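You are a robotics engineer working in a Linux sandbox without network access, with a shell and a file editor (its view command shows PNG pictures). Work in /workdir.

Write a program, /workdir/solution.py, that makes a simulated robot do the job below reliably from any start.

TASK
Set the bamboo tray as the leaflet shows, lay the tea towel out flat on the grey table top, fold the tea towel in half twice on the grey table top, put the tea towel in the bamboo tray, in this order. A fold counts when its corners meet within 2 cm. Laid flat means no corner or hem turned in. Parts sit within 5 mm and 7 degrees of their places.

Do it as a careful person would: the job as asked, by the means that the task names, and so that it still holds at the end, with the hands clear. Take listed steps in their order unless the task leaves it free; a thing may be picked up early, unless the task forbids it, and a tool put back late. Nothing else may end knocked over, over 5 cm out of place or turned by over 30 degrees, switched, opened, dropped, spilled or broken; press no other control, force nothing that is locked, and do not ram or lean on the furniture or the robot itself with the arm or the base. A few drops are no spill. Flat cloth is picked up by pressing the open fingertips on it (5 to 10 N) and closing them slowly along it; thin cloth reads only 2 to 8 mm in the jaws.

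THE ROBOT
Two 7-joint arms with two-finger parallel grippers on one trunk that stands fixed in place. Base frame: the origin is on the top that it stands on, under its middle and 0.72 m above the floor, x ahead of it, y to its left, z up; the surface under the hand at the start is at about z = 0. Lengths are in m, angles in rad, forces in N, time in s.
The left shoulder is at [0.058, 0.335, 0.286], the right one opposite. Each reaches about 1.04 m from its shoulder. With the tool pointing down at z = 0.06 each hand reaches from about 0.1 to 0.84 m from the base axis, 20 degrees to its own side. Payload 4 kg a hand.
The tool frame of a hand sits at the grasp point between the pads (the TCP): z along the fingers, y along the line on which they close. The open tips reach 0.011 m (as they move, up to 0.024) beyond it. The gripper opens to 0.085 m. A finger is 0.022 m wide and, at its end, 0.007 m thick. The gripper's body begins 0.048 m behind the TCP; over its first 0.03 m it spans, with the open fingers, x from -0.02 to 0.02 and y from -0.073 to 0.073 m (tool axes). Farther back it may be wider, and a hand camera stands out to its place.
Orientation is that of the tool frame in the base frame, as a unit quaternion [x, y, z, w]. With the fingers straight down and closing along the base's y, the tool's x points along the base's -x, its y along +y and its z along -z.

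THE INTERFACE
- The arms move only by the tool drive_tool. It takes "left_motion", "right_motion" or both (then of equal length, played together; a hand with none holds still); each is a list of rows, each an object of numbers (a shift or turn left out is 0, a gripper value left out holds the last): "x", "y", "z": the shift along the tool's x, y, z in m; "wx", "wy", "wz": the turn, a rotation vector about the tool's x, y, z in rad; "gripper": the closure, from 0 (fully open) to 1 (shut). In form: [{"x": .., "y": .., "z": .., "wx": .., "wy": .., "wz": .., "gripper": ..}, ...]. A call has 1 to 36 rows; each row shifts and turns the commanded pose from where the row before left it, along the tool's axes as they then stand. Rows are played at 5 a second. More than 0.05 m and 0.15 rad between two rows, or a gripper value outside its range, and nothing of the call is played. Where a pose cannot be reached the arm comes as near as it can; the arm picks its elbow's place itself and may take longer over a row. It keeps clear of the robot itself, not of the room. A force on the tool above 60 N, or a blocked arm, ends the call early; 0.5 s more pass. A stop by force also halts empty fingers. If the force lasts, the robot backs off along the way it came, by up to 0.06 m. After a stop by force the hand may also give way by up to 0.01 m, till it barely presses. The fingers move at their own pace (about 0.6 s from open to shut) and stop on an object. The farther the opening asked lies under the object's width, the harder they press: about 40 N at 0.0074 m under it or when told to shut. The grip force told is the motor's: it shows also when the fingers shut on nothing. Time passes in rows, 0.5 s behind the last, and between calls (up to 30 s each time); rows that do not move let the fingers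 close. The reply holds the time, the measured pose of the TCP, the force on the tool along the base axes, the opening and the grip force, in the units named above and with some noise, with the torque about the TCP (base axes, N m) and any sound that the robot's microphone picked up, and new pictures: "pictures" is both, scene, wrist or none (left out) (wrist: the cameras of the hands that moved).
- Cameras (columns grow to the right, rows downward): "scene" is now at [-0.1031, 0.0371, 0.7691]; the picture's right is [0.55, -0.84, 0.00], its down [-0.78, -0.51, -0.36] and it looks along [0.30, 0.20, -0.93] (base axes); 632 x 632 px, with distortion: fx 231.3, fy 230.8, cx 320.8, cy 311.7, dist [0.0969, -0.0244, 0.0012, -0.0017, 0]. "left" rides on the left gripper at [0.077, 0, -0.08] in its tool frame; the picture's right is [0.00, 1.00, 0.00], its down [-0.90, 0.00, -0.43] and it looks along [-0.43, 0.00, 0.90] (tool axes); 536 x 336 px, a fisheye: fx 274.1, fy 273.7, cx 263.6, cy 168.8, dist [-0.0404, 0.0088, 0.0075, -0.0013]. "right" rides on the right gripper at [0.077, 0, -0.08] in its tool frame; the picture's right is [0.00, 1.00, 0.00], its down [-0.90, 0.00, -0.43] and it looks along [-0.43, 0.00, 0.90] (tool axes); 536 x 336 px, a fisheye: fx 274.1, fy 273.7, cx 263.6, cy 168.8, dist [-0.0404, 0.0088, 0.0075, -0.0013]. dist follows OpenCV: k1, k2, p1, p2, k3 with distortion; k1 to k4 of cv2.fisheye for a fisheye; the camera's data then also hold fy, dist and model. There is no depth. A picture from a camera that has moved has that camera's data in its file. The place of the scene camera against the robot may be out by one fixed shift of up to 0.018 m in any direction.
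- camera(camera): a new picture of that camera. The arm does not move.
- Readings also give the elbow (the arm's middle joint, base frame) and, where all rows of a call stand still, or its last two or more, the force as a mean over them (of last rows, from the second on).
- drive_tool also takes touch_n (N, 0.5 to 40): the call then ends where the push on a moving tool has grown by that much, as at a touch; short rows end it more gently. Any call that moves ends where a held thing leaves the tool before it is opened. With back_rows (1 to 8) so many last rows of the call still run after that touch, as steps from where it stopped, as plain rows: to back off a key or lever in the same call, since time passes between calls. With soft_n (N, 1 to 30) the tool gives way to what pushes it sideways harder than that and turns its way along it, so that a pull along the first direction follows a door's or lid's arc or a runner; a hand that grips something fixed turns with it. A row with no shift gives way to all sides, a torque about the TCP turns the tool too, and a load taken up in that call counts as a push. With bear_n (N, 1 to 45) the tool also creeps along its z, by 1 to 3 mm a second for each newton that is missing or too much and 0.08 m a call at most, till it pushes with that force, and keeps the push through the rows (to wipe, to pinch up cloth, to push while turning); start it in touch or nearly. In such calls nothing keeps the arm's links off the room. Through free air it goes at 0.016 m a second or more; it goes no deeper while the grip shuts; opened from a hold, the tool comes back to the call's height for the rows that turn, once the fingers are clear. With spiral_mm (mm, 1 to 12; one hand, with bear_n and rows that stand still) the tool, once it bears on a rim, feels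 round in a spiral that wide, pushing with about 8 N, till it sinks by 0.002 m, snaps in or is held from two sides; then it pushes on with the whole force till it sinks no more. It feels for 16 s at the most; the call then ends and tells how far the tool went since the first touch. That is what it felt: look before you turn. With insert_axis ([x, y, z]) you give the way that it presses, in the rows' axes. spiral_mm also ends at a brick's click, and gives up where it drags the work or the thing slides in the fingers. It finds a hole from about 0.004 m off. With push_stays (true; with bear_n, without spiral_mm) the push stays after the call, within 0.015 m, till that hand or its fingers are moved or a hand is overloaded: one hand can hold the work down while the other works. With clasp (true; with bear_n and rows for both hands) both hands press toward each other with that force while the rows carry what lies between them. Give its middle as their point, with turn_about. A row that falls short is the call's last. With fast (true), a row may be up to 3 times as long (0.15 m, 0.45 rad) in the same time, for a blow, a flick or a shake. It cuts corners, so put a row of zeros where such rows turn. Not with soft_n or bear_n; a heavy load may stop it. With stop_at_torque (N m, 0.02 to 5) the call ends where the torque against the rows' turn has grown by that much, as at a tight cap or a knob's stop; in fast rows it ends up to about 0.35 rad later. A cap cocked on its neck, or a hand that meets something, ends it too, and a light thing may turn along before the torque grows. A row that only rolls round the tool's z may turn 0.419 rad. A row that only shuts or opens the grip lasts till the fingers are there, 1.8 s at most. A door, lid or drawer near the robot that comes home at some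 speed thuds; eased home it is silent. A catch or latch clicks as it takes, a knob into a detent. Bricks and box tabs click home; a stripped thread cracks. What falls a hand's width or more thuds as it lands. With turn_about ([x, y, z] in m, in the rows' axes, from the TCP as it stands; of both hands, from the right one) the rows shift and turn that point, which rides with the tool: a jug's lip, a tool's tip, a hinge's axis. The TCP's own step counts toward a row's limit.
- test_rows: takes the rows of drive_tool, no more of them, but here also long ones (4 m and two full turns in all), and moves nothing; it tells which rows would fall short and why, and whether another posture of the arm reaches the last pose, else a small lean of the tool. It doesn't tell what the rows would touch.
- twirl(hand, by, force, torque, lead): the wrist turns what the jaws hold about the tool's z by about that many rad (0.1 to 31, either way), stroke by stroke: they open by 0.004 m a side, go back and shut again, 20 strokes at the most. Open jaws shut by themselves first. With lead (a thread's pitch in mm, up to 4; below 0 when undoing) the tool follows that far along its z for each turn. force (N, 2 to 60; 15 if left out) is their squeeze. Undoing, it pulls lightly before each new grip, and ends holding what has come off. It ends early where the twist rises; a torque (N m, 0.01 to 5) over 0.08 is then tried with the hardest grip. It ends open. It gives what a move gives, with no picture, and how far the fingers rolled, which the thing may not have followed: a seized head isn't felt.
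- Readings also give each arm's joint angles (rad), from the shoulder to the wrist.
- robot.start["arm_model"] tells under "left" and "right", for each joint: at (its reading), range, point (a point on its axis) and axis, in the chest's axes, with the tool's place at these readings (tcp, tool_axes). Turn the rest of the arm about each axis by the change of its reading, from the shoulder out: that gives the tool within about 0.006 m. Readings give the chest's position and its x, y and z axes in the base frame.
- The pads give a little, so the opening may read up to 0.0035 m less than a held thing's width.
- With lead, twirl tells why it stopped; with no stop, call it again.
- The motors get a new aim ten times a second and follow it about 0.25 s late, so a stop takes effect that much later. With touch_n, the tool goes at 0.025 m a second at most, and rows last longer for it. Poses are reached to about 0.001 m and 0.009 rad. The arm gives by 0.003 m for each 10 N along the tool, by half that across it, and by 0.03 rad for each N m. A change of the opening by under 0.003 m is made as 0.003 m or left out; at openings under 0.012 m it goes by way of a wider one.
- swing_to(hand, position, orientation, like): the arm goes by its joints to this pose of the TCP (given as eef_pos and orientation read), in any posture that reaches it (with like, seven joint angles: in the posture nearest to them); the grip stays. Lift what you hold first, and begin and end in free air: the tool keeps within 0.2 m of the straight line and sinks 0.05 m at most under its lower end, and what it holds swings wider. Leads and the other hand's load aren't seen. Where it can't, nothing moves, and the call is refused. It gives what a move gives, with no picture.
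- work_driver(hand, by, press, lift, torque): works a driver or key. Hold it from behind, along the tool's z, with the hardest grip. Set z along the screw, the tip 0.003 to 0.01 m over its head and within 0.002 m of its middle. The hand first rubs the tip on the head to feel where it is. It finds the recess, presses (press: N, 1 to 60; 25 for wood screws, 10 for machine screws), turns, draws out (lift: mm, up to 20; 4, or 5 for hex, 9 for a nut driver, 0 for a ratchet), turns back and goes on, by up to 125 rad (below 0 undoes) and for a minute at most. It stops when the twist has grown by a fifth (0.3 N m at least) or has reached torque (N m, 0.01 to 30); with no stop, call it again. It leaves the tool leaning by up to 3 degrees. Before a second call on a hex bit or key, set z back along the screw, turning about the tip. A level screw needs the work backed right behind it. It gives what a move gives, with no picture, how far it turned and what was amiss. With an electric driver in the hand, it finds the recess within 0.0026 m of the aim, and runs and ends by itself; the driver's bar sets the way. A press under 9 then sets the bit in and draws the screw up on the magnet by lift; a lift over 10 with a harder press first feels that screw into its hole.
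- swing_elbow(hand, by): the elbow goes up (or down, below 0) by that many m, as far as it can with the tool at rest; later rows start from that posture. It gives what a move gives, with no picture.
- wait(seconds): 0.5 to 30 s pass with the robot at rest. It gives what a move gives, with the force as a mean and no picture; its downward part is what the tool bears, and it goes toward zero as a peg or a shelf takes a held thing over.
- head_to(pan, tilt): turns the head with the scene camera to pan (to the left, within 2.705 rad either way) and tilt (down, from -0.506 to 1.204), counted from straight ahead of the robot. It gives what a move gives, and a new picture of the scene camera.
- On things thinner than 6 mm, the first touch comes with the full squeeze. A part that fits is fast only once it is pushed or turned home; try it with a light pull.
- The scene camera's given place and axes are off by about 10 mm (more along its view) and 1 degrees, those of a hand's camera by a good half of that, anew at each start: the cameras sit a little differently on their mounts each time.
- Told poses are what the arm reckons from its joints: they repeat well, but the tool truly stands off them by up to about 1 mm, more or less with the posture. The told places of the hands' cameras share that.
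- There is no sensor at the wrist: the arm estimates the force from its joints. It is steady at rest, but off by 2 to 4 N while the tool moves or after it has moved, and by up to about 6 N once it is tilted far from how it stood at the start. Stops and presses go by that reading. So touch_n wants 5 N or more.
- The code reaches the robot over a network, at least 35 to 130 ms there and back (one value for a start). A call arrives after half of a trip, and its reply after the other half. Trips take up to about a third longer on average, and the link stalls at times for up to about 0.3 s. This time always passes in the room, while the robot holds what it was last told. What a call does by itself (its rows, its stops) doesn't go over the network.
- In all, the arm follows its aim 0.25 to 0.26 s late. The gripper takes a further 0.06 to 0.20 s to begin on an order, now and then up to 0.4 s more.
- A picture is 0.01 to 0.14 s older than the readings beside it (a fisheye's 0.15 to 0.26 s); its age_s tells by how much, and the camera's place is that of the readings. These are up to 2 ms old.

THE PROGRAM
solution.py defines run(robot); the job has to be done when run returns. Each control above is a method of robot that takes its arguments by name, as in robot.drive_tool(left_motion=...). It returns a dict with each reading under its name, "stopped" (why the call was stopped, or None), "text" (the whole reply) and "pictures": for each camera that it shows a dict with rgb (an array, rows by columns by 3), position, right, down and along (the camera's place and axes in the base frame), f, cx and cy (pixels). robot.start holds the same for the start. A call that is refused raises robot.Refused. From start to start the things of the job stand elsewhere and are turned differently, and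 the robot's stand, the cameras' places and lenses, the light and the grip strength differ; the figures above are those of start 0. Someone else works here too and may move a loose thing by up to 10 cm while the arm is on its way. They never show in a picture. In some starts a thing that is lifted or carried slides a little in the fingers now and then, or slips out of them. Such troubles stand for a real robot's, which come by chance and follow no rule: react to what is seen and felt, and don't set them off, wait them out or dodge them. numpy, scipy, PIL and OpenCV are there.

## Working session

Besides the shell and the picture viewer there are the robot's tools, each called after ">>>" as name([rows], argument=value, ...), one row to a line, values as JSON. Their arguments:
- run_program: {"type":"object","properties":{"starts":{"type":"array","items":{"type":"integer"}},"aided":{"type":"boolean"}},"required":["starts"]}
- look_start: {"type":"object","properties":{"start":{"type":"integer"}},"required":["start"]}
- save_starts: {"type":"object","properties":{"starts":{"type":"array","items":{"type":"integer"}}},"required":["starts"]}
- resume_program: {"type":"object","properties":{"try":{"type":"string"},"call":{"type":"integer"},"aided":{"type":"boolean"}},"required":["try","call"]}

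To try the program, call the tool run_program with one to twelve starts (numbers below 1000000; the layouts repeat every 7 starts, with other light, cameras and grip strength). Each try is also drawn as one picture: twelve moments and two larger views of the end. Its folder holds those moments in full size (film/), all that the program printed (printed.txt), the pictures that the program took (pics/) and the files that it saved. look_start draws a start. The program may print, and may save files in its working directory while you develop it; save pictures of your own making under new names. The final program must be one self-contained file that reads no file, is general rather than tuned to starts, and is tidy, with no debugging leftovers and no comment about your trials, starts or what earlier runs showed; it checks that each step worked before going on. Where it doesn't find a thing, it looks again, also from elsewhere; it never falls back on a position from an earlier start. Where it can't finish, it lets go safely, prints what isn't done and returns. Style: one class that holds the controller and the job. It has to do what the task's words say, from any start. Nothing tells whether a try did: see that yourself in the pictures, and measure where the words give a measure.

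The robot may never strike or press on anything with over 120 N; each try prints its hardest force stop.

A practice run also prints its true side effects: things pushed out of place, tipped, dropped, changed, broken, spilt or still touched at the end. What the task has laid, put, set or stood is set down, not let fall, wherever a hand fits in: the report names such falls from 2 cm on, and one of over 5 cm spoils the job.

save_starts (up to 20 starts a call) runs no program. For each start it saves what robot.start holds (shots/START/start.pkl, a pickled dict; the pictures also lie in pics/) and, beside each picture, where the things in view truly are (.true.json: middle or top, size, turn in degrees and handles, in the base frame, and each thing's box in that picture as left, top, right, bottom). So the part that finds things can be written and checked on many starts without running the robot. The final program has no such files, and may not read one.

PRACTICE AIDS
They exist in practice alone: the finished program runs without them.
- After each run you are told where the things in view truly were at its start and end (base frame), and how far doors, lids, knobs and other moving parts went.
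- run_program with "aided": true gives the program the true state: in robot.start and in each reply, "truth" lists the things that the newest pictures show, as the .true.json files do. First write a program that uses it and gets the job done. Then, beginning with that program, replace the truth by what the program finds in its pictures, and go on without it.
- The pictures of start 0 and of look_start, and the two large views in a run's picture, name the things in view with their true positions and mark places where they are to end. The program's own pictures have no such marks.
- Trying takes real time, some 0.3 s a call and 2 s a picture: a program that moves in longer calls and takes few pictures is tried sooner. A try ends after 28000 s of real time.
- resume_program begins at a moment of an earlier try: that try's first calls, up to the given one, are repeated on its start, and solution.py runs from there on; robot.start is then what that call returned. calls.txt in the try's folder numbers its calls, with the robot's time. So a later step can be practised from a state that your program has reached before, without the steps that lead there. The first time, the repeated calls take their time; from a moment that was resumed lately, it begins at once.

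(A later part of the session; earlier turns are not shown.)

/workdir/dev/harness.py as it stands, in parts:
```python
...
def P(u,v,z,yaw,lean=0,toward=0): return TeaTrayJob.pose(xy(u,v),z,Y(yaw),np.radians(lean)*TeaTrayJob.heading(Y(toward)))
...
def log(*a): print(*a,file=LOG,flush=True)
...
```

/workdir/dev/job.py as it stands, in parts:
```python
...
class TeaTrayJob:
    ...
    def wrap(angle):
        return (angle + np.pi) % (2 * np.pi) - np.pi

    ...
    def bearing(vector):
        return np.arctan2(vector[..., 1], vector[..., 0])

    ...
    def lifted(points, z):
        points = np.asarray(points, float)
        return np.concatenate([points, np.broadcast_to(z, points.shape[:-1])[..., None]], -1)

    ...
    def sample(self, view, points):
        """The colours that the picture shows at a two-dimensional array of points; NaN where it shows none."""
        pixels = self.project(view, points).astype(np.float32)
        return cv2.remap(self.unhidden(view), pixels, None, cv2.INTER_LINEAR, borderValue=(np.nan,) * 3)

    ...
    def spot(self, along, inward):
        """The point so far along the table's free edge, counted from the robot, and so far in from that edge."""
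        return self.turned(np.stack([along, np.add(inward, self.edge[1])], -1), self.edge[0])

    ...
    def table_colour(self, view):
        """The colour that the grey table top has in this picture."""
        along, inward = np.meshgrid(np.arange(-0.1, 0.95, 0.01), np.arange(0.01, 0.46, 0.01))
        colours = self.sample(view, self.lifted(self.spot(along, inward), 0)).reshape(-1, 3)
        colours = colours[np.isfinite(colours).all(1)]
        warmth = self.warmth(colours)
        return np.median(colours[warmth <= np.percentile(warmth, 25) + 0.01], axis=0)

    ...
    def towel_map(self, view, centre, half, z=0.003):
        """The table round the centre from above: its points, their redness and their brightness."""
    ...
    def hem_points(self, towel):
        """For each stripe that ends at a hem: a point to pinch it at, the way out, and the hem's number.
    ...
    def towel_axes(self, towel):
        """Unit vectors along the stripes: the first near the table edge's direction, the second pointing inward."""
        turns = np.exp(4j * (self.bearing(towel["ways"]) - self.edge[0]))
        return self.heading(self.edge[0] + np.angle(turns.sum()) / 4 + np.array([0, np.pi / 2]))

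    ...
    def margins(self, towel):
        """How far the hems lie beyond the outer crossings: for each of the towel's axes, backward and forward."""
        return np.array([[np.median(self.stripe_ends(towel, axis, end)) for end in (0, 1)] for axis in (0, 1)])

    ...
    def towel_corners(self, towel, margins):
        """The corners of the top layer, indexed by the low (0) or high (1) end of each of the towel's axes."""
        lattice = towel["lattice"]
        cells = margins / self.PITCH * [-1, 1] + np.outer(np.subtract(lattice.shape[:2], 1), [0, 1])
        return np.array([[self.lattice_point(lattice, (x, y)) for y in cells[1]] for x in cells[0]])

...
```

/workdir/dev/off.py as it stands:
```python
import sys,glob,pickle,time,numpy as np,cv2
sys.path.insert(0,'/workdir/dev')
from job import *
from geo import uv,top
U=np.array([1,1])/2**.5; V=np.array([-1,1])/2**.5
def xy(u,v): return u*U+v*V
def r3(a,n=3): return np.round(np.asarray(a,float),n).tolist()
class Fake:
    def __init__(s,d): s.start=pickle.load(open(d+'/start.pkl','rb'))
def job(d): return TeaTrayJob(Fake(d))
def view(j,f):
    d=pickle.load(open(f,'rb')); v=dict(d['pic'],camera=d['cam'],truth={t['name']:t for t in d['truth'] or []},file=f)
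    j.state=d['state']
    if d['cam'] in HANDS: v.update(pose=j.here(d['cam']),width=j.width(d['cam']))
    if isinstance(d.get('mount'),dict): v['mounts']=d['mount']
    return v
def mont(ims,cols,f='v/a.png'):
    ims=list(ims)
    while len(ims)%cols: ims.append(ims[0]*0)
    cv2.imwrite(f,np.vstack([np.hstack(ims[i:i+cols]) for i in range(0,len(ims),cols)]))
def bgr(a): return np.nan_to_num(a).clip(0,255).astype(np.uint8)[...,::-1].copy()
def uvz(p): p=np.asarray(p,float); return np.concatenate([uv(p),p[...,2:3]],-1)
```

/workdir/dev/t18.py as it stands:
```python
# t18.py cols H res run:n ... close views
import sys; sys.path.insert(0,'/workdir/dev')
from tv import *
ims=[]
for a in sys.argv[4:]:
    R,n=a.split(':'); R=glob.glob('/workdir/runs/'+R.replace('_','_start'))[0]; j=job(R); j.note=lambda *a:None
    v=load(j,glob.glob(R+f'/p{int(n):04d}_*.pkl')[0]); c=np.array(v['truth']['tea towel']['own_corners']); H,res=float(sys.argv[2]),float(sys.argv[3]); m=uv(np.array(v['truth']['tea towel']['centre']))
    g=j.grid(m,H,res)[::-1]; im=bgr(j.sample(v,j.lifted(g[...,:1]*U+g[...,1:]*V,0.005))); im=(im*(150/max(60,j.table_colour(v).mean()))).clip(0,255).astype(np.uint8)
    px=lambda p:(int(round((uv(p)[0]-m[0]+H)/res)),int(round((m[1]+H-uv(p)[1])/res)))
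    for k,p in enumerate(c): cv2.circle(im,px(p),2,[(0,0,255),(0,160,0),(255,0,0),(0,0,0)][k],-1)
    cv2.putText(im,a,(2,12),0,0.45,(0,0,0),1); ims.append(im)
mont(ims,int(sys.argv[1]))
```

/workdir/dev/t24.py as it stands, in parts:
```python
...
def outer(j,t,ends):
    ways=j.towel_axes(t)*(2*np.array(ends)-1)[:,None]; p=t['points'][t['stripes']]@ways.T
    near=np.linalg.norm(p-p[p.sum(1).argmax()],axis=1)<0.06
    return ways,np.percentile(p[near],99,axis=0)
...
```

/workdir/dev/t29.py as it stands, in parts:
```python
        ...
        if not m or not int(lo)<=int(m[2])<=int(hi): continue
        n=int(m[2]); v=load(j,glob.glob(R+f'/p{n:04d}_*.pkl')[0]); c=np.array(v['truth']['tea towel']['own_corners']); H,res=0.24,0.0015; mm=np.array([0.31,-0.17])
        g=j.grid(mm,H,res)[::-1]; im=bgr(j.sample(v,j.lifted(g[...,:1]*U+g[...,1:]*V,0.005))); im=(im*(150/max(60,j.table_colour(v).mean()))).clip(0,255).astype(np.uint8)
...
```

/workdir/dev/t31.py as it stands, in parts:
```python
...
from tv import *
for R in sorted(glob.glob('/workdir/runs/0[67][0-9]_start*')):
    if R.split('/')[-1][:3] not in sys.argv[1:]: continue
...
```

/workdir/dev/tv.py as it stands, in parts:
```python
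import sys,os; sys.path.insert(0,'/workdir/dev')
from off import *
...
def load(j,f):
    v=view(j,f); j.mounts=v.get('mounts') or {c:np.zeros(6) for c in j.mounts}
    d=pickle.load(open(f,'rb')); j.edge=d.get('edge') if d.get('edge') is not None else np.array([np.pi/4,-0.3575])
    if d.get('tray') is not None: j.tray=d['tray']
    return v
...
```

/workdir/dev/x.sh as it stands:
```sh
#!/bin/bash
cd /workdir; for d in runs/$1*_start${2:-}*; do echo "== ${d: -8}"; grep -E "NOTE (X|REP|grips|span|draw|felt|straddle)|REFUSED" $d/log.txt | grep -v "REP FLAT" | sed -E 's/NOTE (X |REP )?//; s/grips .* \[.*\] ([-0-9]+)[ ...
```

```bash
cd /workdir; dev/x.sh 077 | grep -v -E "^  (SUB|open1|TURNED)" | cut -c1-300
```

```text
== start146
draw .5 g60:38 s42 .56 g95:22 l42 s25 .89 g11:23 s23
  open 270 0*-2/2/z5 1*12/9/z17 2:10/3/z15 3:-0/1/z3 seen 11/11  g92:30 s32
  open 288 0:-1/-2/z6 1*1/-3/z5 2*5/-1/z1 3:3/-2/z14 seen 5/7 R
  iron 300 0:-1/-2/z6 1*-0/-2/z4 2*5/-0/z1 3:4/-2/z14 seen 2/7 R g-0:31 s31
  open 319 0:-0/-1/z6 1*-1/-0/z3 2*4/-1/z1 3:4/-2/z14 seen 2/4 R
  iron 331 0:-1/-1/z6 1*-1/-1/z4 2*3/0/z1 3:5/-2/z14 seen 2/4 R SUB brush1 341 01:10/11|16 23:0/-16|16 z [6 2 4 1] 0.34 0.085
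  FOLD1 353 01:14/8|17 23:-2/-16|17 z [5 2 5 2] 0.51 0.02 folded [17.0 -6.0] 7.0 [4.0 9.0] s31 .41 g16:35 .4 draw .35 draw .36 g35:33 s38 .54 done 996.4 
== start147
draw .49 g68:38 s42 .59 g80:31 l55 s32
  open 307 0:-2/3/z2 1*5/-2/z15 2*3/3/z14 3:3/-0/z1 seen 26/2 R
  iron 319 0:-3/2/z1 1*-4/-2/z9 2*4/3/z15 3:3/1/z1 seen 25/3  g6:30 s31
  open 336 0*-0/3/z1 1:2/-1/z9 2:3/2/z13 3*4/2/z1 seen 2/5 R
  iron 348 0*-0/3/z1 1:2/0/z9 2:4/2/z13 3*5/1/z1 seen 3/20 R g0:32 s33
  open 366 0:-1/-3/z1 1*1/-1/z1 2*1/-1/z8 3:4/1/z1 seen 25/5 R
  iron 378 0:1/-2/z1 1*-2/-1/z1 2*-0/0/z7 3:4/-0/z1 seen 25/6 R g-2:30 s31
  open 395 0*3/-2/z6 1:1/-1/z1 2:-0/0/z6 3*3/0/z1 seen 9/19 R
  iron 411 0*-2/2/z4 1:-0/-0/z1 2:1/1/z8 3*3/0/z1 seen 2/4 R SUB brush1 421 01:-12/-4|13 23:4/1|5 z [1 1 8 6] 0.37 0.085
  FOLD1 433 01:-6/-1|6 23:6/1|8 z [1 1 11 6] 0.53 0.018 folded [6.0 -7.0] 5.0 [4.0 9.0] felt -0.0003
  FOLD2 463 01:-6/6|11 02:-6/4|12 03:0/4|18 12:0/-1|2 13:6/-1|11 23:6/0|9 z [19 11 9 2] 0.26 0.04 folded [-5.0 2.0] 3.0 [3.0 4.0]
  STOWED 493 01:-6/2|9 02:-7/1|11 03:-6/7|15 12:-1/-1|2 13:1/5|8 23:1/6|7 z [20 14 12 8] 0.27 0.043 folded [-9.0 -3.0] 3.0 [4.0 3.0] done 993.4 
== start148
draw .48 g67:38 s42 .59 g79:31 l41 s32 .96 g5:31 s31
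  open 332 0*-1/0/z1 1:4/-2/z13 2:7/5/z19 3*7/5/z1 seen 3/8 R
  iron 344 0*-0/2/z1 1:3/-1/z9 2:7/5/z19 3*6/1/z1 seen 2/18 R g-0:31 s31
  open 362 0*0/-5/z12 1:0/-0/z1 2:1/-1/z1 3*16/9/z19 seen 11/11 R
  iron 378 0*-1/-4/z8 1:2/-0/z1 2:0/-2/z1 3*17/10/z19 seen 12/18 R g1:31 s31
  open 396 0*-3/-1/z4 1:0/-0/z1 2:4/-0/z28 3*2/9/z17 seen 5/8 R
  iron 412 0*-4/-2/z4 1:0/-0/z1 2:-0/-1/z2 3*4/2/z14 seen 1/7 R SUB brush1 422 01:11/1|12 23:-6/-1|12 z [4 1 1 12] 0.36 0.086
  FOLD1 434 01:5/1|7 23:1/-1|11 z [7 2 6 17] 0.51 0.017 folded [1.0 -5.0] 0.0 [3.0 9.0] felt 0.0004
  FOLD2 464 01:4/-8|11 02:0/-8|9 03:-4/-8|9 12:-4/-0|8 13:-8/1|9 23:-4/1|4 z [3 8 1 3] 0.27 0.02 folded [-1.0 4.0] 1.0 [4.0 4.0]
  STOWED 494 01:11/4|12 02:7/3|8 03:6/-1|6 12:-4/-1|7 13:-4/-4|7 23:-1/-4|4 z [10 13 7 9] 0.27 0.026 folded [1.0 -5.0] 4.0 [4.0 4.0] done 1051.9 
== start149
draw .46 g50:37 s42 .56 g74:30 l55 s31
  open 252 0:0/3/z1 1*17/3/z10 2*2/4/z4 3:1/1/z2 seen 4/11  g8:30 s31
  open 270 0:1/-2/z1 1*17/5/z12 2*3/1/z8 3:3/2/z2 seen 4/12 R
  iron 282 0:2/-4/z1 1*9/4/z11 2*2/1/z8 3:2/2/z2 seen 2/4 R SUB brush1 292 01:-9/5|13 23:4/1|9 z [5 12 9 1] 0.36 0.086
  FOLD1 304 01:-5/5|10 23:4/1|9 z [6 13 9 1] 0.52 0.016 folded [5.0 -6.0] 2.0 [4.0 9.0] felt -0.0006
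  FOLD2 334 01:-8/-4|9 02:-8/-1|9 03:-2/-5|9 12:0/3|3 13:6/-1|7 23:6/-4|7 z [8 4 3 1] 0.27 0.029 folded [-3.0 -0.0] 3.0 [3.0 4.0]
  STOWED 364 01:-1/-1|8 02:-6/-1|11 03:-1/5|12 12:-4/0|4 13:1/6|7 23:5/6|8 z [18 10 9 7] 0.26 0.034 folded [-7.0 -3.0] 0.0 [4.0 3.0] done 779.3 
== start150
draw .54 g53:38 s41 .58 g4:28 r51 s28 .6 draw .49 g59:38 s42 .57 g88:24 l38 s24 .73 g100:19 s25 .55 g3:22 s26 .67 draw .52 g46:35 .53 g46:33 s39 .54 g6:29 r45 s32 .93 g-5:30 s31
  open 418 0:-2/3/z1 1*14/-2/z23 2*6/-2/z7 3:5/4/z1 seen 5/7 R
  iron 438 0:-1/4/z1 1*5/-2/z16 2*4/-0/z9 3:2/1/z1 seen 1/9 R g-1:31 s31
  open 456 0:-0/-2/z6 1*-2/-3/z1 2*2/1/z1 3:7/-3/z12 seen 1/4 R
  iron 468 0:-1/-2/z5 1*-2/-1/z1 2*1/0/z1 3:7/-3/z12 seen 2/3 R SUB brush1 478 01:-11/-0|11 23:11/-1|11 z [1 1 2 1] 0.36 0.087
  FOLD1 490 01:-6/-1|6 23:4/-1|7 z [1 1 6 1] 0.52 0.018 folded [6.0 -6.0] 1.0 [4.0 9.0] felt 0.0002
  FOLD2 529 01:-6/1|6 02:-5/4|7 03:0/-8|20 12:1/3|4 13:6/-9|21 23:5/-12|20 z [1 1 4 19] 0.27 0.033 folded [13.0 4.0] 12.0 [4.0 5.0]
  STOWED 559 01:0/-6|6 02:-1/-4|7 03:16/-1|27 12:-1/1|6 13:16/5|27 23:18/4|23 z [7 7 13 28] 0.26 0.037 folded [-1.0 -2.0] 7.0 [5.0 3.0] done 1283.3 
== start151
draw .58 g41:35 s40 .52 g15:26 s30 .59 draw .48 g71:38 s42 .56 g81:30 l38 s31
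  open 303 0:3/2/z6 1*15/-12/z18 2*5/5/z11 3:3/-2/z9 seen 10/8 R
  iron 315 0:3/0/z7 1*11/-4/z16 2*3/4/z11 3:2/-1/z10 seen 1/9 R g2:31 s32
  open 333 0:3/0/z6 1*8/-3/z15 2*4/4/z10 3:2/-1/z9 seen 1/3 R
  iron 345 0:3/1/z7 1*7/-2/z16 2*4/2/z10 3:3/-1/z9 seen 1/8 R SUB brush1 355 01:25/-19|32 23:6/17|18 z [7 12 8 5] 0.33 0.085
  FOLD1 368 01:17/-13|24 23:8/16|18 z [7 18 13 9] 0.52 0.018 folded [10.0 1.0] 8.0 [4.0 9.0] felt -0.001
  FOLD2 398 12:-18/14|24 13:-11/31|33 23:7/17|19 z [4 5 12 7] 0.32 0.042 draw .39 done 991.0 
== start152
draw .5 g68:38 s42 .58 g82:31 l38 s32
  open 253 0:-0/2/z4 1*5/-2/z13 2*2/2/z8 3:3/-0/z4 seen 2/7 R
  iron 265 0:0/3/z3 1*3/-2/z9 2*-1/2/z4 3:4/-1/z4 seen 3/3 R SUB brush1 275 01:-6/2|14 23:9/-1|10 z [1 13 4 1] 0.36 0.086
  FOLD1 287 01:-2/1|11 23:6/-1|8 z [1 12 6 1] 0.52 0.019 folded [4.0 -6.0] 3.0 [4.0 9.0] felt 0.0021
  FOLD2 317 01:-3/1|8 02:0/8|11 03:6/6|13 12:3/7|8 13:8/4|10 23:6/-3|7 z [11 4 4 1] 0.27 0.026 folded [0.0 1.0] 0.0 [3.0 4.0]
  STOWED 347 01:-4/4|8 02:-14/8|18 03:-8/13|18 12:-11/5|12 13:-5/9|11 23:6/4|7 z [16 10 9 7] 0.28 0.031 folded [-4.0 5.0] 9.0 [4.0 3.0] done 730.5 
== start153
draw .56 g65:39 s42 .58 g77:31 l38 s31
  open 253 0:-3/5/z1 1*6/-2/z13 2*3/3/z8 3:3/-0/z9 seen 1/3 R
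  iron 265 0:-4/2/z1 1*2/-2/z9 2*2/1/z4 3:4/0/z9 seen 2/2 R SUB brush1 275 01:-13/-1|16 23:6/-1|6 z [1 10 3 1] 0.36 0.086
  FOLD1 287 01:-8/1|13 23:3/-1|5 z [1 11 5 1] 0.53 0.017 folded [5.0 -5.0] 3.0 [4.0 9.0] felt -0.0011
  FOLD2 317 01:-10/-3|11 02:-8/2|10 03:-4/-1|9 12:2/5|5 13:6/2|7 23:4/-3|5 z [9 4 3 1] 0.28 0.027 folded [-3.0 4.0] 7.0 [3.0 4.0]
  STOWED 347 01:1/-2|4 02:-8/-1|9 03:-4/3|8 12:-8/1|9 13:-5/5|8 23:4/4|5 z [13 10 8 7] 0.27 0.029 folded [-2.0 -5.0] 2.0 [4.0 3.0] done 692.9 
== start154
draw .47 g69:38 s42 .6 g82:31 l54 s32
  open 326 0:-1/2/z1 1*3/-3/z15 2*8/3/z20 3:3/-1/z2 seen 1/3  g6:30 s31
  open 344 0:-1/3/z1 1*0/-1/z8 2*2/-0/z6 3:5/0/z2 seen 2/4 R
  iron 356 0:-1/2/z1 1*-1/0/z8 2*0/-0/z6 3:3/-0/z2 seen 1/3 R SUB brush1 366 01:-7/-1|10 23:4/-2|6 z [1 8 6 1] 0.36 0.087
  FOLD1 378 01:-1/-1|9 23:6/-1|8 z [1 10 7 1] 0.53 0.018 folded [8.0 -8.0] 4.0 [4.0 9.0] felt 0.0009
  FOLD2 408 01:-2/2|5 02:-1/4|5 03:7/-0|10 12:1/1|2 13:9/-2|10 23:8/-4|9 z [8 4 4 1] 0.27 0.028 folded [-3.0 -1.0] 0.0 [3.0 4.0]
  STOWED 438 01:-4/3|5 02:-8/7|11 03:-4/11|13 12:-4/4|6 13:0/8|9 23:4/4|6 z [12 10 9 7] 0.28 0.034 folded [-9.0 0.0] 5.0 [4.0 3.0] done 863.0 
== start155
draw .49 g68:38 s42 .57 g80:30 l40 s31
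  open 252 0:-5/4/z1 1*4/-4/z12 2*4/4/z13 3:1/2/z2 seen 11/7 R
  iron 264 0:-3/2/z1 1*3/-3/z10 2*5/4/z13 3:2/3/z2 seen 2/8 R g3:31 s31
  open 282 0:-5/3/z2 1*1/-3/z8 2*6/3/z9 3:2/2/z2 seen 3/3 R
  iron 294 0:-4/2/z2 1*2/-1/z8 2*2/2/z8 3:2/3/z2 seen 1/2 R SUB brush1 304 01:-6/11|15 23:-22/-2|22 z [1 10 3 1] 0.33 0.091
  FOLD1 317 01:-1/11|14 23:-19/-8|22 z [1 10 8 1] 0.49 0.035 folded [-3.0 -12.0] 16.0 [4.0 9.0] s31 .47 g20:33 s36 .67 g34:30 s32 .57 g1:31 s31
  open 388 0*1/-7/z11 1:2/1/z1 2:-0/2/z2 3*3/4/z2 seen 6/7 R
  iron 400 0*-2/-4/z8 1:4/-0/z1 2:1/1/z1 3*2/2/z3 seen 3/18 R g-0:31 s32
  open 417 0:-3/-5/z5 1*28/-0/z1 2*0/-0/z1 3:2/3/z3 seen 11/7 R
  iron 433 0:-1/-2/z6 1*25/2/z1 2*1/-0/z1 3:2/2/z3 seen 15/7 R g1:31 s31
  open 451 0*-1/-3/z3 1:2/-2/z1 2:2/4/z16 3*1/5/z4 seen 6/4  done 1026.7 
== start156
draw .48 g65:38 s42 .59 g80:30 l38 s31
  open 252 0:-0/3/z1 1*6/-1/z13 2*1/20/z3 3:2/-2/z2 seen 8/12 R
  iron 264 0:-1/3/z1 1*3/2/z9 2*0/1/z8 3:3/-1/z2 seen 3/3 R SUB brush1 274 01:-8/-1|12 23:6/-1|7 z [1 9 5 1] 0.36 0.086
  FOLD1 286 01:1/-1|10 23:4/-0|7 z [1 11 7 1] 0.52 0.019 folded [5.0 -7.0] 2.0 [4.0 9.0] felt 0.0008
  FOLD2 316 01:-1/1|3 02:0/6|7 03:6/2|8 12:1/4|5 13:8/1|8 23:6/-4|7 z [6 4 2 1] 0.27 0.027 folded [-2.0 -4.0] 0.0 [3.0 4.0]
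  STOWED 346 01:-3/3|4 02:-9/6|12 03:-5/12|14 12:-6/4|8 13:-2/9|10 23:4/6|7 z [11 11 8 7] 0.27 0.033 folded [-9.0 0.0] 4.0 [4.0 3.0] done 692.3 
== start157
draw .49 g65:38 s42 .6 g84:30 l38 s31
  open 266 0:-2/4/z1 1*3/-2/z12 2*3/-1/z5 3:4/3/z2 seen 4/3 R
  iron 278 0:-3/3/z1 1*1/-1/z9 2*2/-1/z5 3:4/2/z2 seen 3/3 R SUB brush1 288 01:-6/1|12 23:6/2|7 z [1 11 4 1] 0.35 0.087
  FOLD1 300 01:2/-1|10 23:4/1|5 z [1 11 4 1] 0.51 0.02 folded [3.0 -7.0] 2.0 [4.0 9.0] felt 0.0007
  FOLD2 330 01:0/1|7 02:1/1|10 03:6/-0|12 12:1/-0|3 13:6/-1|7 23:4/-1|5 z [12 5 2 1] 0.26 0.024 folded [-1.0 -5.0] 0.0 [3.0 4.0]
  STOWED 360 01:-4/4|8 02:-7/4|11 03:-6/9|14 12:-3/0|3 13:-2/5|6 23:1/5|5 z [15 10 8 7] 0.27 0.028 folded [-4.0 -4.0] 4.0 [4.0 3.0] done 728.0 
```

```bash
cd /workdir && python3 dev/t29.py 6 077_146:200:275 077_150:200:260 077_151:200:255 077_149:200:240 077_153:200:240 077_147:255:310; for s in 146 150 151 149 153 152; do grep -B1 -A9 -m1 "NOTE draw" runs/077_start$s/log.txt | grep -E "NOTE draw|bear_n|stopped|camera" | sed -E 's/ q\[[^]]*\]//g' | cut -c1-220; done
```

```text
202 camera left towel [[0.841, -0.075, 0.001], [0.96, -0.095, 0.001], [0.975, 0.186, 0.001], [0.829, 0.199, 0.001]] 0.43 0.054
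NOTE draw [0.9532, 0.5315]
207 drive_tool t330/331 {'bear_n': 8} l[0.9551, 0.1692, 0.0257] w0.0025 F[-0.2, -1.5, 7.8] 
202 camera left towel [[0.841, -0.075, 0.001], [0.96, -0.095, 0.001], [0.975, 0.186, 0.001], [0.829, 0.199, 0.001]] 0.43 0.054
NOTE draw [0.9514, 0.5318]
207 drive_tool t318/328 {'bear_n': 8} l[0.9542, 0.1694, 0.0253] w0.0023 F[-0.1, 2.0, 7.5] 
203 camera left towel [[0.841, -0.075, 0.001], [0.96, -0.096, 0.001], [0.975, 0.186, 0.001], [0.829, 0.199, 0.001]] 0.43 0.054
NOTE draw [0.952, 0.5322]
208 drive_tool t352/348 {'bear_n': 8} l[0.9547, 0.1718, 0.0254] w0.0023 F[-0.2, -0.8, 7.1] 
202 camera left towel [[0.841, -0.075, 0.001], [0.96, -0.096, 0.001], [0.975, 0.186, 0.001], [0.829, 0.199, 0.001]] 0.43 0.054
NOTE draw [0.951, 0.5294]
207 drive_tool t338/321 {'bear_n': 8} l[0.9531, 0.1679, 0.0261] w0.0056 F[-1.1, -3.9, 9.0] 
203 camera left towel [[0.841, -0.075, 0.001], [0.96, -0.095, 0.001], [0.975, 0.186, 0.001], [0.829, 0.199, 0.001]] 0.43 0.054
NOTE draw [0.9574, 0.5268]
208 drive_tool t329/308 {'bear_n': 8} l[0.9596, 0.1658, 0.0253] w0.0028 F[-3.2, -2.2, 8.7] 
203 camera left towel [[0.841, -0.075, 0.001], [0.96, -0.096, 0.001], [0.975, 0.186, 0.001], [0.829, 0.199, 0.001]] 0.43 0.054
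NOTE draw [0.9564, 0.5255]
208 drive_tool t358/374 {'bear_n': 8} l[0.957, 0.1646, 0.0262] w0.0026 F[-0.3, 0.4, 7.2] 
```

View /workdir/v/a.png

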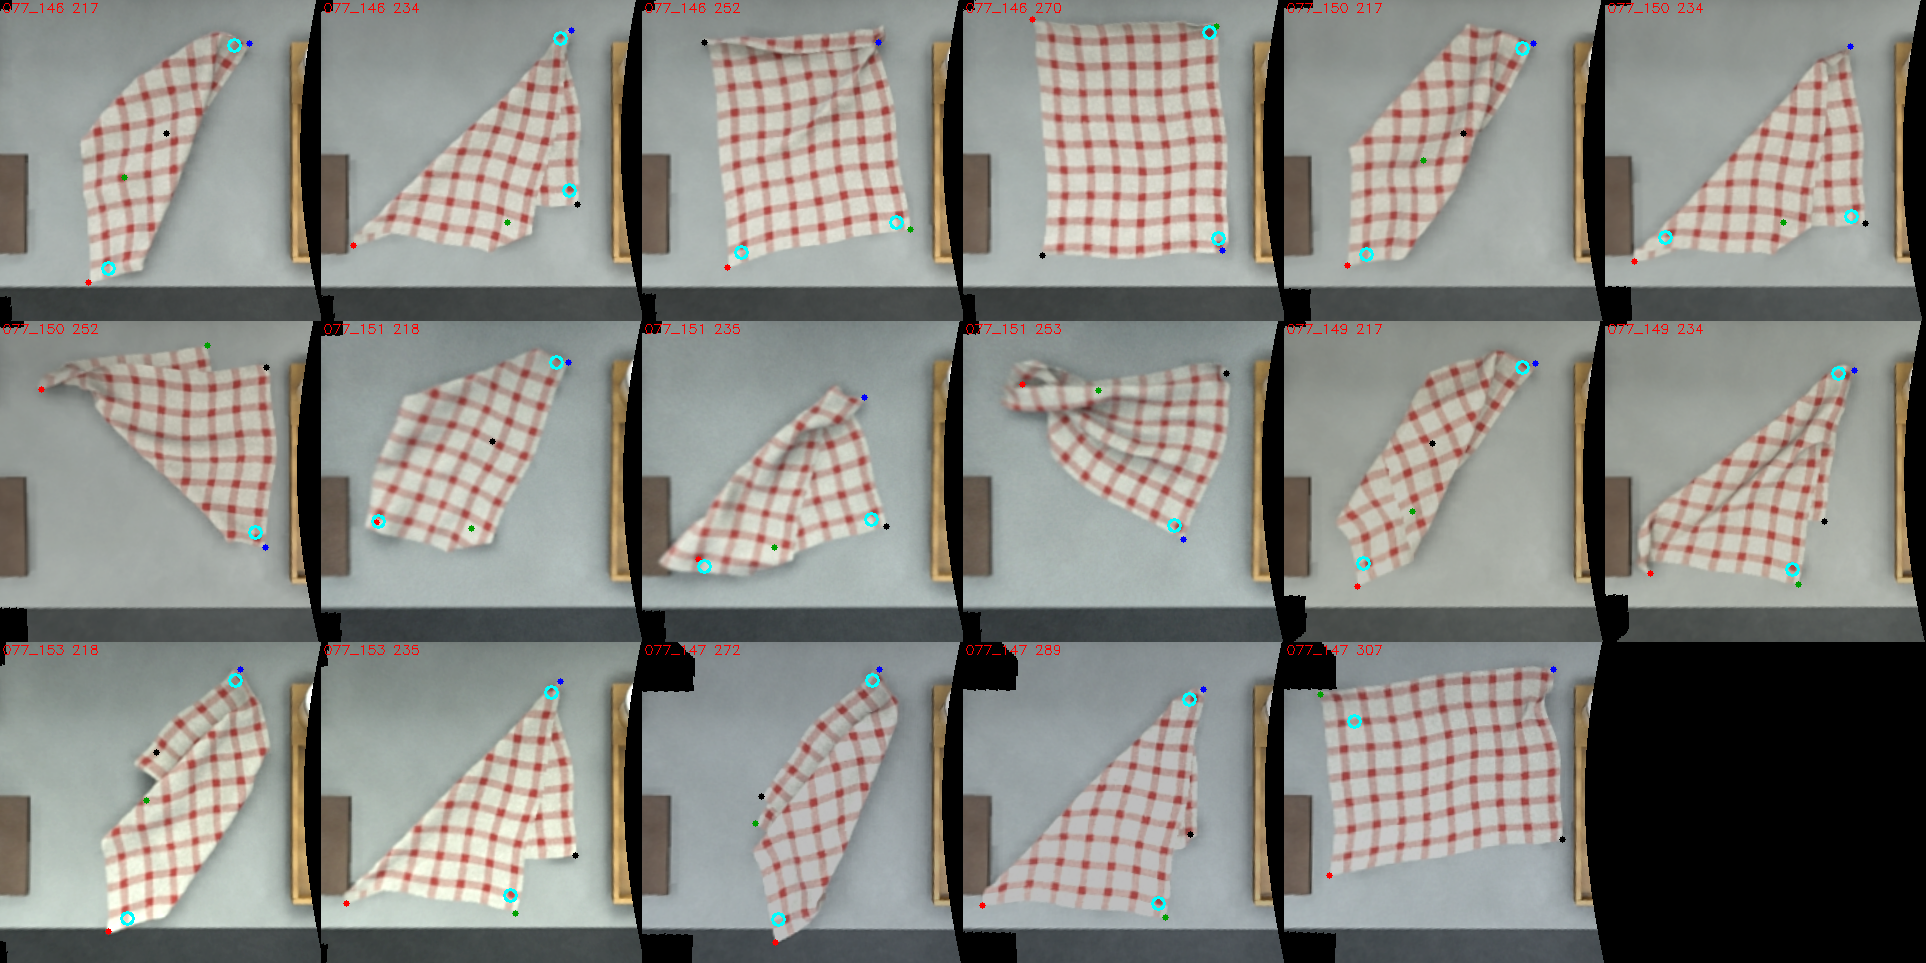

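```bash
cd /workdir && cat > dev/t32.py <<'E'
import sys,re; sys.path.insert(0,'/workdir/dev')
from tv import *
for R in sorted(glob.glob('/workdir/runs/0[67][0-9]_start*')):
    if R.split('/')[-1][:3] not in sys.argv[1:]: continue
    L=open(R+'/log.txt').read().split('\n'); I=[i for i,l in enumerate(L) if l.startswith('NOTE draw')]
    if not I: continue
    i=I[0]; n=int([l for l in L[:i] if ' camera left' in l][-1].split()[0]); q=[l for l in L[i:i+12] if 'bear_n' in l][0]
    j=job(R); j.note=lambda *a:None; v=load(j,glob.glob(R+f'/p{n:04d}_*.pkl')[0]); t=j.towel_map(v,j.spot(0.89,0.4),0.3); P,W,H,C=j.hem_points(t)
    opts=' '.join('%.0f/%d/%d'%(np.degrees(j.wrap(j.bearing(w)-j.edge[0])),c,(H==h).sum()) for p,w,h,c in zip(P,W,H,C) if c>1)
    seq=[re.sub(r'NOTE (X )?','',l)[:11] for l in L[i:] if re.match(r'NOTE X (shut|open)',l)][:6]
    print(R[-12:].replace('start',''),L[i][10:],'q7',q.split('q[')[1].split(']')[0].split(',')[-1],'|',opts,'| first open at step',next((k for k,s in enumerate(seq) if 'open' in s),None))
E
python3 dev/t32.py 062 066 070 077 | sort -k5,5n
```

```text
062_110 [0.9507, 0.5315] q7  -0.0 | 83/4/4 -1/4/4 | first open at step 2
066_124 [0.9519, 0.5336] q7  -0.0 | 83/4/4 -1/4/4 | first open at step 3
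066_125 [0.9491, 0.5316] q7  0.0 | 79/4/4 -5/4/4 | first open at step 3
066_133 [0.9504, 0.536] q7  0.0 | 83/4/4 -1/4/4 | first open at step 2
070_137 [0.9529, 0.531] q7  0.0 | 83/4/4 -5/4/4 | first open at step None
077_146 [0.9532, 0.5315] q7  -0.0 | 83/4/4 -1/4/4 | first open at step 3
077_149 [0.951, 0.5294] q7  -0.0 | 83/4/4 -1/4/4 | first open at step 2
077_150 [0.9514, 0.5318] q7  -0.0 | 83/4/4 -1/4/4 | first open at step None
077_151 [0.952, 0.5322] q7  0.0 | 83/4/4 -1/4/4 | first open at step 5
062_121 [0.951, 0.531] q7  0.2 | 83/4/4 -1/4/4 | first open at step 3
066_132 [0.9529, 0.5322] q7  0.2 | 83/4/4 -1/4/4 | first open at step 2
062_111 [0.9555, 0.5241] q7  1.4 | -1/4/4 83/4/4 | first open at step 3
062_113 [0.9578, 0.5266] q7  1.4 | -1/4/4 83/4/4 | first open at step 2
062_114 [0.9578, 0.5252] q7  1.4 | -1/4/4 83/4/4 | first open at step 2
062_115 [0.957, 0.5288] q7  1.4 | -1/4/4 83/4/4 | first open at step None
062_116 [0.9565, 0.5256] q7  1.4 | -1/4/4 83/4/4 | first open at step 2
062_117 [0.9545, 0.5262] q7  1.4 | -1/4/4 83/4/4 | first open at step 2
062_118 [0.9576, 0.5267] q7  1.4 | -1/4/4 83/4/4 | first open at step 2
062_119 [0.9588, 0.5249] q7  1.4 | -1/4/4 83/4/4 | first open at step 2
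066_122 [0.9564, 0.5269] q7  1.4 | -1/4/4 83/4/4 | first open at step 2
066_123 [0.9557, 0.526] q7  1.4 | -1/4/4 83/4/4 | first open at step 3
066_127 [0.9579, 0.526] q7  1.4 | -1/4/4 79/4/4 | first open at step 2
066_128 [0.9558, 0.5273] q7  1.4 | -1/4/4 83/4/4 | first open at step None
066_131 [0.9573, 0.5285] q7  1.4 | -1/4/4 83/4/4 | first open at step 5
070_134 [0.9569, 0.5267] q7  1.4 | -1/4/4 83/4/4 | first open at step None
070_138 [0.9584, 0.5254] q7  1.4 | -1/4/4 83/4/4 | first open at step 2
070_139 [0.9577, 0.5236] q7  1.4 | -1/4/4 83/4/4 | first open at step 2
070_140 [0.9563, 0.5258] q7  1.4 | -1/4/4 83/4/4 | first open at step 2
070_141 [0.9567, 0.5247] q7  1.4 | -1/4/4 83/4/4 | first open at step 2
070_142 [0.9585, 0.5269] q7  1.4 | -1/4/4 83/4/4 | first open at step 2
070_143 [0.9567, 0.5224] q7  1.4 | -1/4/4 83/4/4 | first open at step 2
070_144 [0.9566, 0.528] q7  1.4 | -1/4/4 83/4/4 | first open at step 2
070_145 [0.9547, 0.5245] q7  1.4 | -1/4/4 83/4/4 | first open at step 2
077_152 [0.9564, 0.5255] q7  1.4 | -1/4/4 83/4/4 | first open at step 2
077_153 [0.9574, 0.5268] q7  1.4 | -1/4/4 83/4/4 | first open at step 2
077_155 [0.9575, 0.5264] q7  1.4 | -1/4/4 83/4/4 | first open at step 2
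077_156 [0.956, 0.5255] q7  1.4 | -1/4/4 83/4/4 | first open at step 2
077_157 [0.9554, 0.5225] q7  1.4 | -1/4/4 79/4/4 | first open at step 2
062_112 [0.9581, 0.5259] q7  1.5 | -1/4/4 83/4/4 | first open at step 4
062_120 [0.9549, 0.5243] q7  1.5 | -1/4/4 79/4/4 | first open at step 3
066_126 [0.9559, 0.5258] q7  1.5 | -5/4/4 83/4/4 | first open at step 2
070_135 [0.9571, 0.5257] q7  1.5 | -5/4/4 83/4/4 | first open at step 3
077_147 [0.9567, 0.5277] q7  1.5 | -1/4/4 83/4/4 | first open at step 2
077_148 [0.9581, 0.5255] q7  1.5 | -1/4/4 83/4/4 | first open at step 3
077_154 [0.9569, 0.5263] q7  1.5 | -1/4/4 83/4/4 | first open at step 2
066_129 [0.9561, 0.5264] q7  1.6 | -1/4/4 79/4/4 | first open at step 2
```

```bash
cd /workdir && python3 dev/t18.py 4 0.23 0.001 077_147:319 077_147:348 077_147:366 077_148:344 077_155:294 077_155:317 077_148:314 077_150:529; for s in 147 148; do grep -E "NOTE (missing|ready|X open|X iron)" runs/077_start$s/log.txt | uniq | cut -c1-150 | head -12; done
```

```text
NOTE missing [26.0, 8.0, 1.0, 10.0, 0.0, 0.0] [0.0, -2.0, 2.0, 2.0]
NOTE ready [[0.1417, 0.49], [0.1213, 0.4727]] [[0.081, 0.1346], [0.3581, 0.3959]]
NOTE X open 307 0:-2/3/z2 1*5/-2/z15 2*3/3/z14 3:3/-0/z1 seen 26/2 R
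NOTE ready [[0.1417, 0.49], [0.1213, 0.4727]] [[0.081, 0.1346], [0.3581, 0.3959]]
NOTE missing [26.0, 8.0, 1.0, 10.0, 0.0, 0.0] [0.0, -2.0, 2.0, 2.0]
NOTE missing [25.0, 0.0, 1.0, 14.0, 1.0, 0.0] [-1.0, -2.0, 3.0, 2.0]
NOTE ready [[0.1338, 0.4817], [0.1158, 0.4688]] [[0.0941, 0.1345], [0.3698, 0.4099]]
NOTE X iron 319 0:-3/2/z1 1*-4/-2/z9 2*4/3/z15 3:3/1/z1 seen 25/3 
NOTE missing [25.0, 0.0, 1.0, 14.0, 1.0, 0.0] [-1.0, -2.0, 3.0, 2.0]
NOTE missing [2.0, 1.0, 2.0, 1.0, -1.0, 1.0] [2.0, 0.0, 5.0, 1.0]
NOTE ready [[0.1237, 0.4766], [0.1288, 0.4878]] [[0.0353, 0.0367], [0.3139, 0.3148]]
NOTE X open 336 0*-0/3/z1 1:2/-1/z9 2:3/2/z13 3*4/2/z1 seen 2/5 R
NOTE missing [1.0, 1.0, 3.0, 2.0, -1.0, 1.0] [1.0, 8.0, 8.0, -2.0]
NOTE ready [[0.1222, 0.4757], [0.1313, 0.4903]] [[0.035, 0.0368], [0.3126, 0.3114]]
NOTE X open 332 0*-1/0/z1 1:4/-2/z13 2:7/5/z19 3*7/5/z1 seen 3/8 R
NOTE ready [[0.1222, 0.4757], [0.1313, 0.4903]] [[0.035, 0.0368], [0.3126, 0.3114]]
NOTE missing [1.0, 1.0, 3.0, 2.0, -1.0, 1.0] [1.0, 8.0, 8.0, -2.0]
NOTE missing [2.0, 1.0, 2.0, 2.0, -1.0, 0.0] [18.0, 8.0, 11.0, -2.0]
NOTE ready [[0.1181, 0.4762], [0.1273, 0.489]] [[0.0393, 0.0336], [0.3197, 0.3127]]
NOTE X iron 344 0*-0/2/z1 1:3/-1/z9 2:7/5/z19 3*6/1/z1 seen 2/18 R
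NOTE missing [2.0, 1.0, 2.0, 2.0, -1.0, 0.0] [18.0, 8.0, 11.0, -2.0]
NOTE missing [1.0, 3.0, 0.0, 11.0, -1.0, 0.0] [7.0, 6.0, -2.0, 11.0]
NOTE ready [[0.1383, 0.4938], [0.1275, 0.4846]] [[0.0775, 0.0817], [0.358, 0.3625]]
NOTE X open 362 0*0/-5/z12 1:0/-0/z1 2:1/-1/z1 3*16/9/z19 seen 11/11 RTraceback (most recent call last):
  File "/workdir/dev/t18.py", line 7, in <module>
    v=load(j,glob.glob(R+f'/p{int(n):04d}_*.pkl')[0]); c=np.array(v['truth']['tea towel']['own_corners']); H,res=float(sys.argv[2]),float(sys.argv[3]); m=uv(np.array(v['truth']['tea towel']['centre']))
             ~~~~~~~~~~~~~~~~~~~~~~~~~~~~~~~~~~~~^^^
IndexError: list index out of range
```

View /workdir/v/a.png

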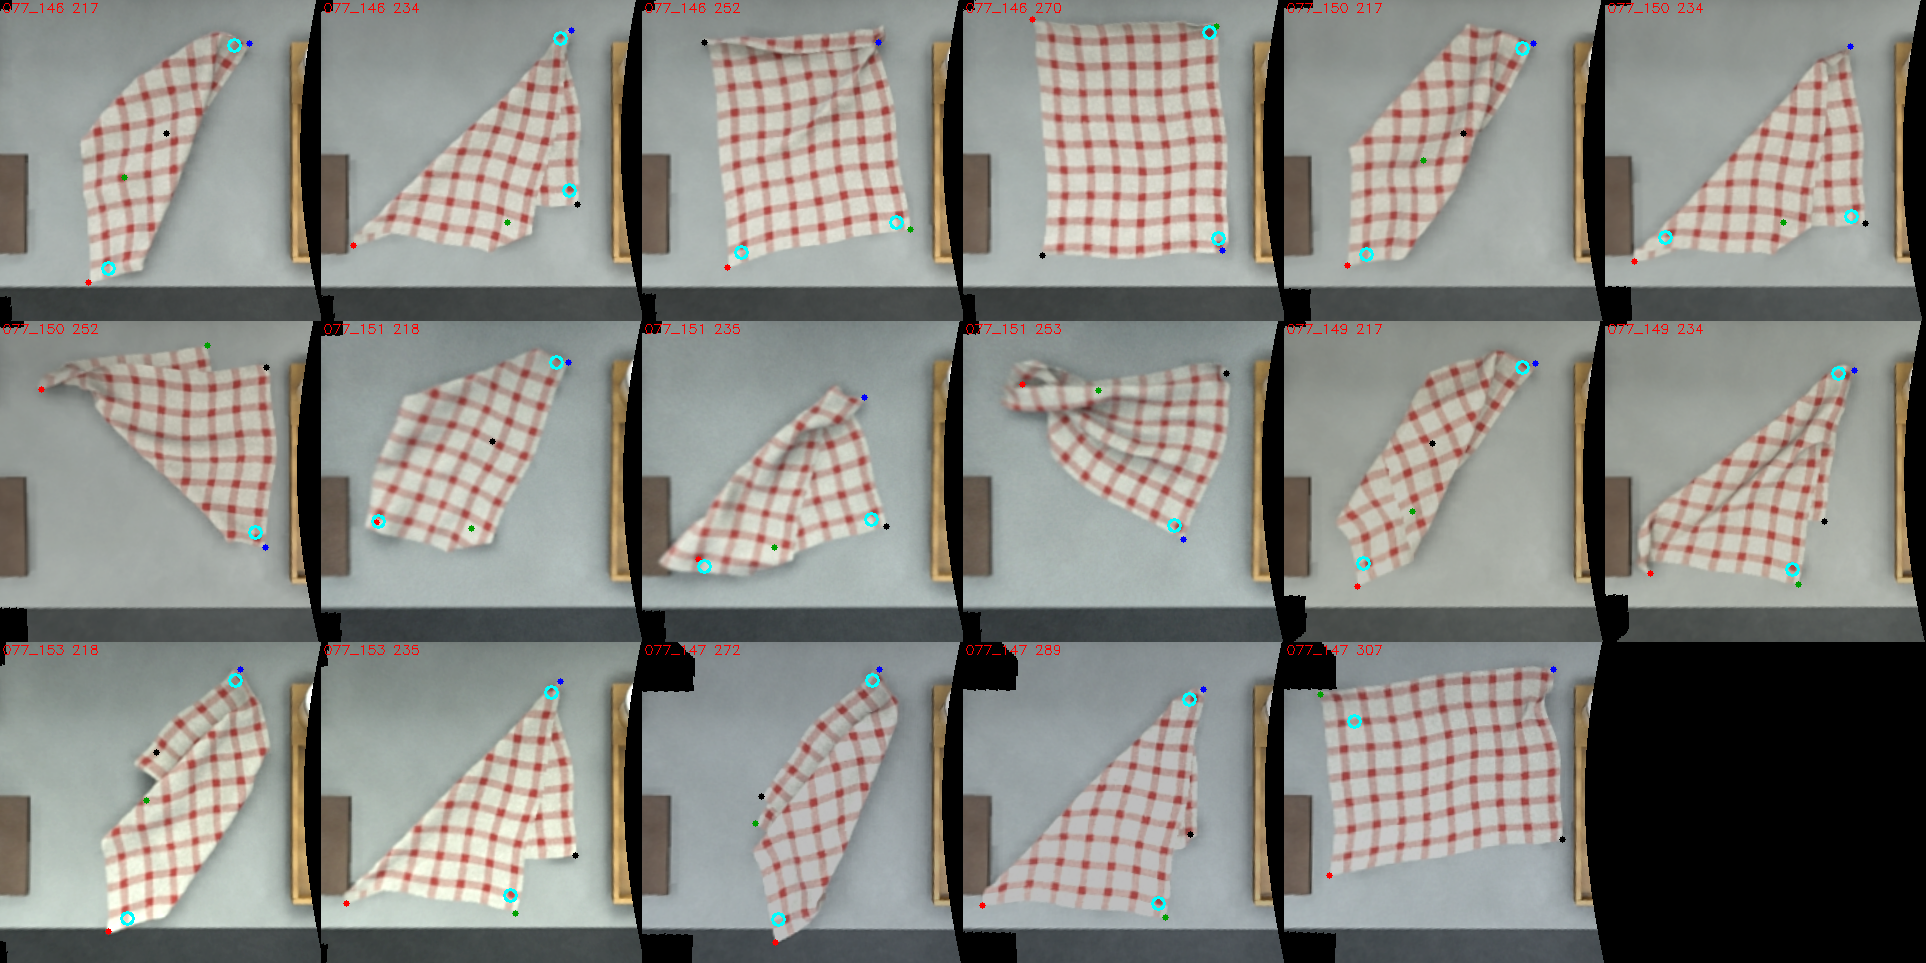

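```bash
cd /workdir && grep -E "REP FOLD2|X shut" runs/077_start150/log.txt | tail -2 | cut -c1-60; python3 dev/t18.py 4 0.23 0.001 077_147:319 077_147:348 077_148:344 077_148:314 077_155:294 077_155:317 077_151:368 077_146:353 ; cat > dev/t33.py <<'E'
import sys,re; sys.path.insert(0,'/workdir/dev')
from tv import *
for a in sys.argv[1:]:
    R,n=a.split(':'); R=glob.glob('/workdir/runs/'+R.replace('_','_start'))[0]; j=job(R); j.note=lambda *a:None
    v=load(j,glob.glob(R+f'/p{int(n):04d}_*.pkl')[0]); t=j.towel_map(v,j.spot(0.31,0.2),0.34); P=j.towel_corners(t,j.margins(t))
    line=P[0,0]+np.outer(np.arange(-0.01,0.016,0.002),np.array([1,1])@j.towel_axes(t))
    c=np.log((j.sample(v,j.lifted(line,0.003)[None])[0]+10)/(j.table_colour(v)+10))
    print(a,j.table_colour(v)); print(np.round(c.T*100).astype(int))
E
python3 dev/t33.py 077_147:348 077_148:344 077_155:400 077_155:294
```

```text
NOTE X shut 400 0.93
NOTE REP FOLD2 529 01:-6/1|6 02:-5/4|7 03:0/-8|20 12:1/3|4 1
077_147:348 [199.78418 211.5586  214.79004]
[[17 16 16 16 15 15 19 22 22 23 23 23 23]
 [17 16 16 16 15 14 17 18 17 17 17 17 18]
 [16 16 16 16 15 14 16 16 16 16 15 15 16]]
077_148:344 [155.84961 163.45312 165.4834 ]
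[[ 7  7  6  5  6  9 15 18 19 19 22 26 29]
 [ 8  7  7  6  7  9 13 16 17 17 19 22 24]
 [ 8  8  7  6  6  8 11 13 13 13 15 18 20]]
077_155:400 [161.14062 164.125   157.68164]
[[  2   4   4   5   5   7   7   4  -1  -1   5  13  20]
 [  2   4   4   5   5   6   6   2  -5 -10 -10  -7  -2]
 [  2   4   5   5   4   6   6   1  -7 -13 -13 -10  -6]]
077_155:294 [152.39648 154.58984 148.29199]
[[-53 -20   0   3   2  10  21  27  28  27  27  29  30]
 [-59 -22  -1   1   0   9  19  24  25  24  24  25  26]
 [-65 -23  -1   2   0   7  16  21  21  20  20  21  22]]Traceback (most recent call last):
  File "/workdir/dev/t18.py", line 7, in <module>
    v=load(j,glob.glob(R+f'/p{int(n):04d}_*.pkl')[0]); c=np.array(v['truth']['tea towel']['own_corners']); H,res=float(sys.argv[2]),float(sys.argv[3]); m=uv(np.array(v['truth']['tea towel']['centre']))
             ~~~~~~~~~~~~~~~~~~~~~~~~~~~~~~~~~~~~^^^
IndexError: list index out of range
```

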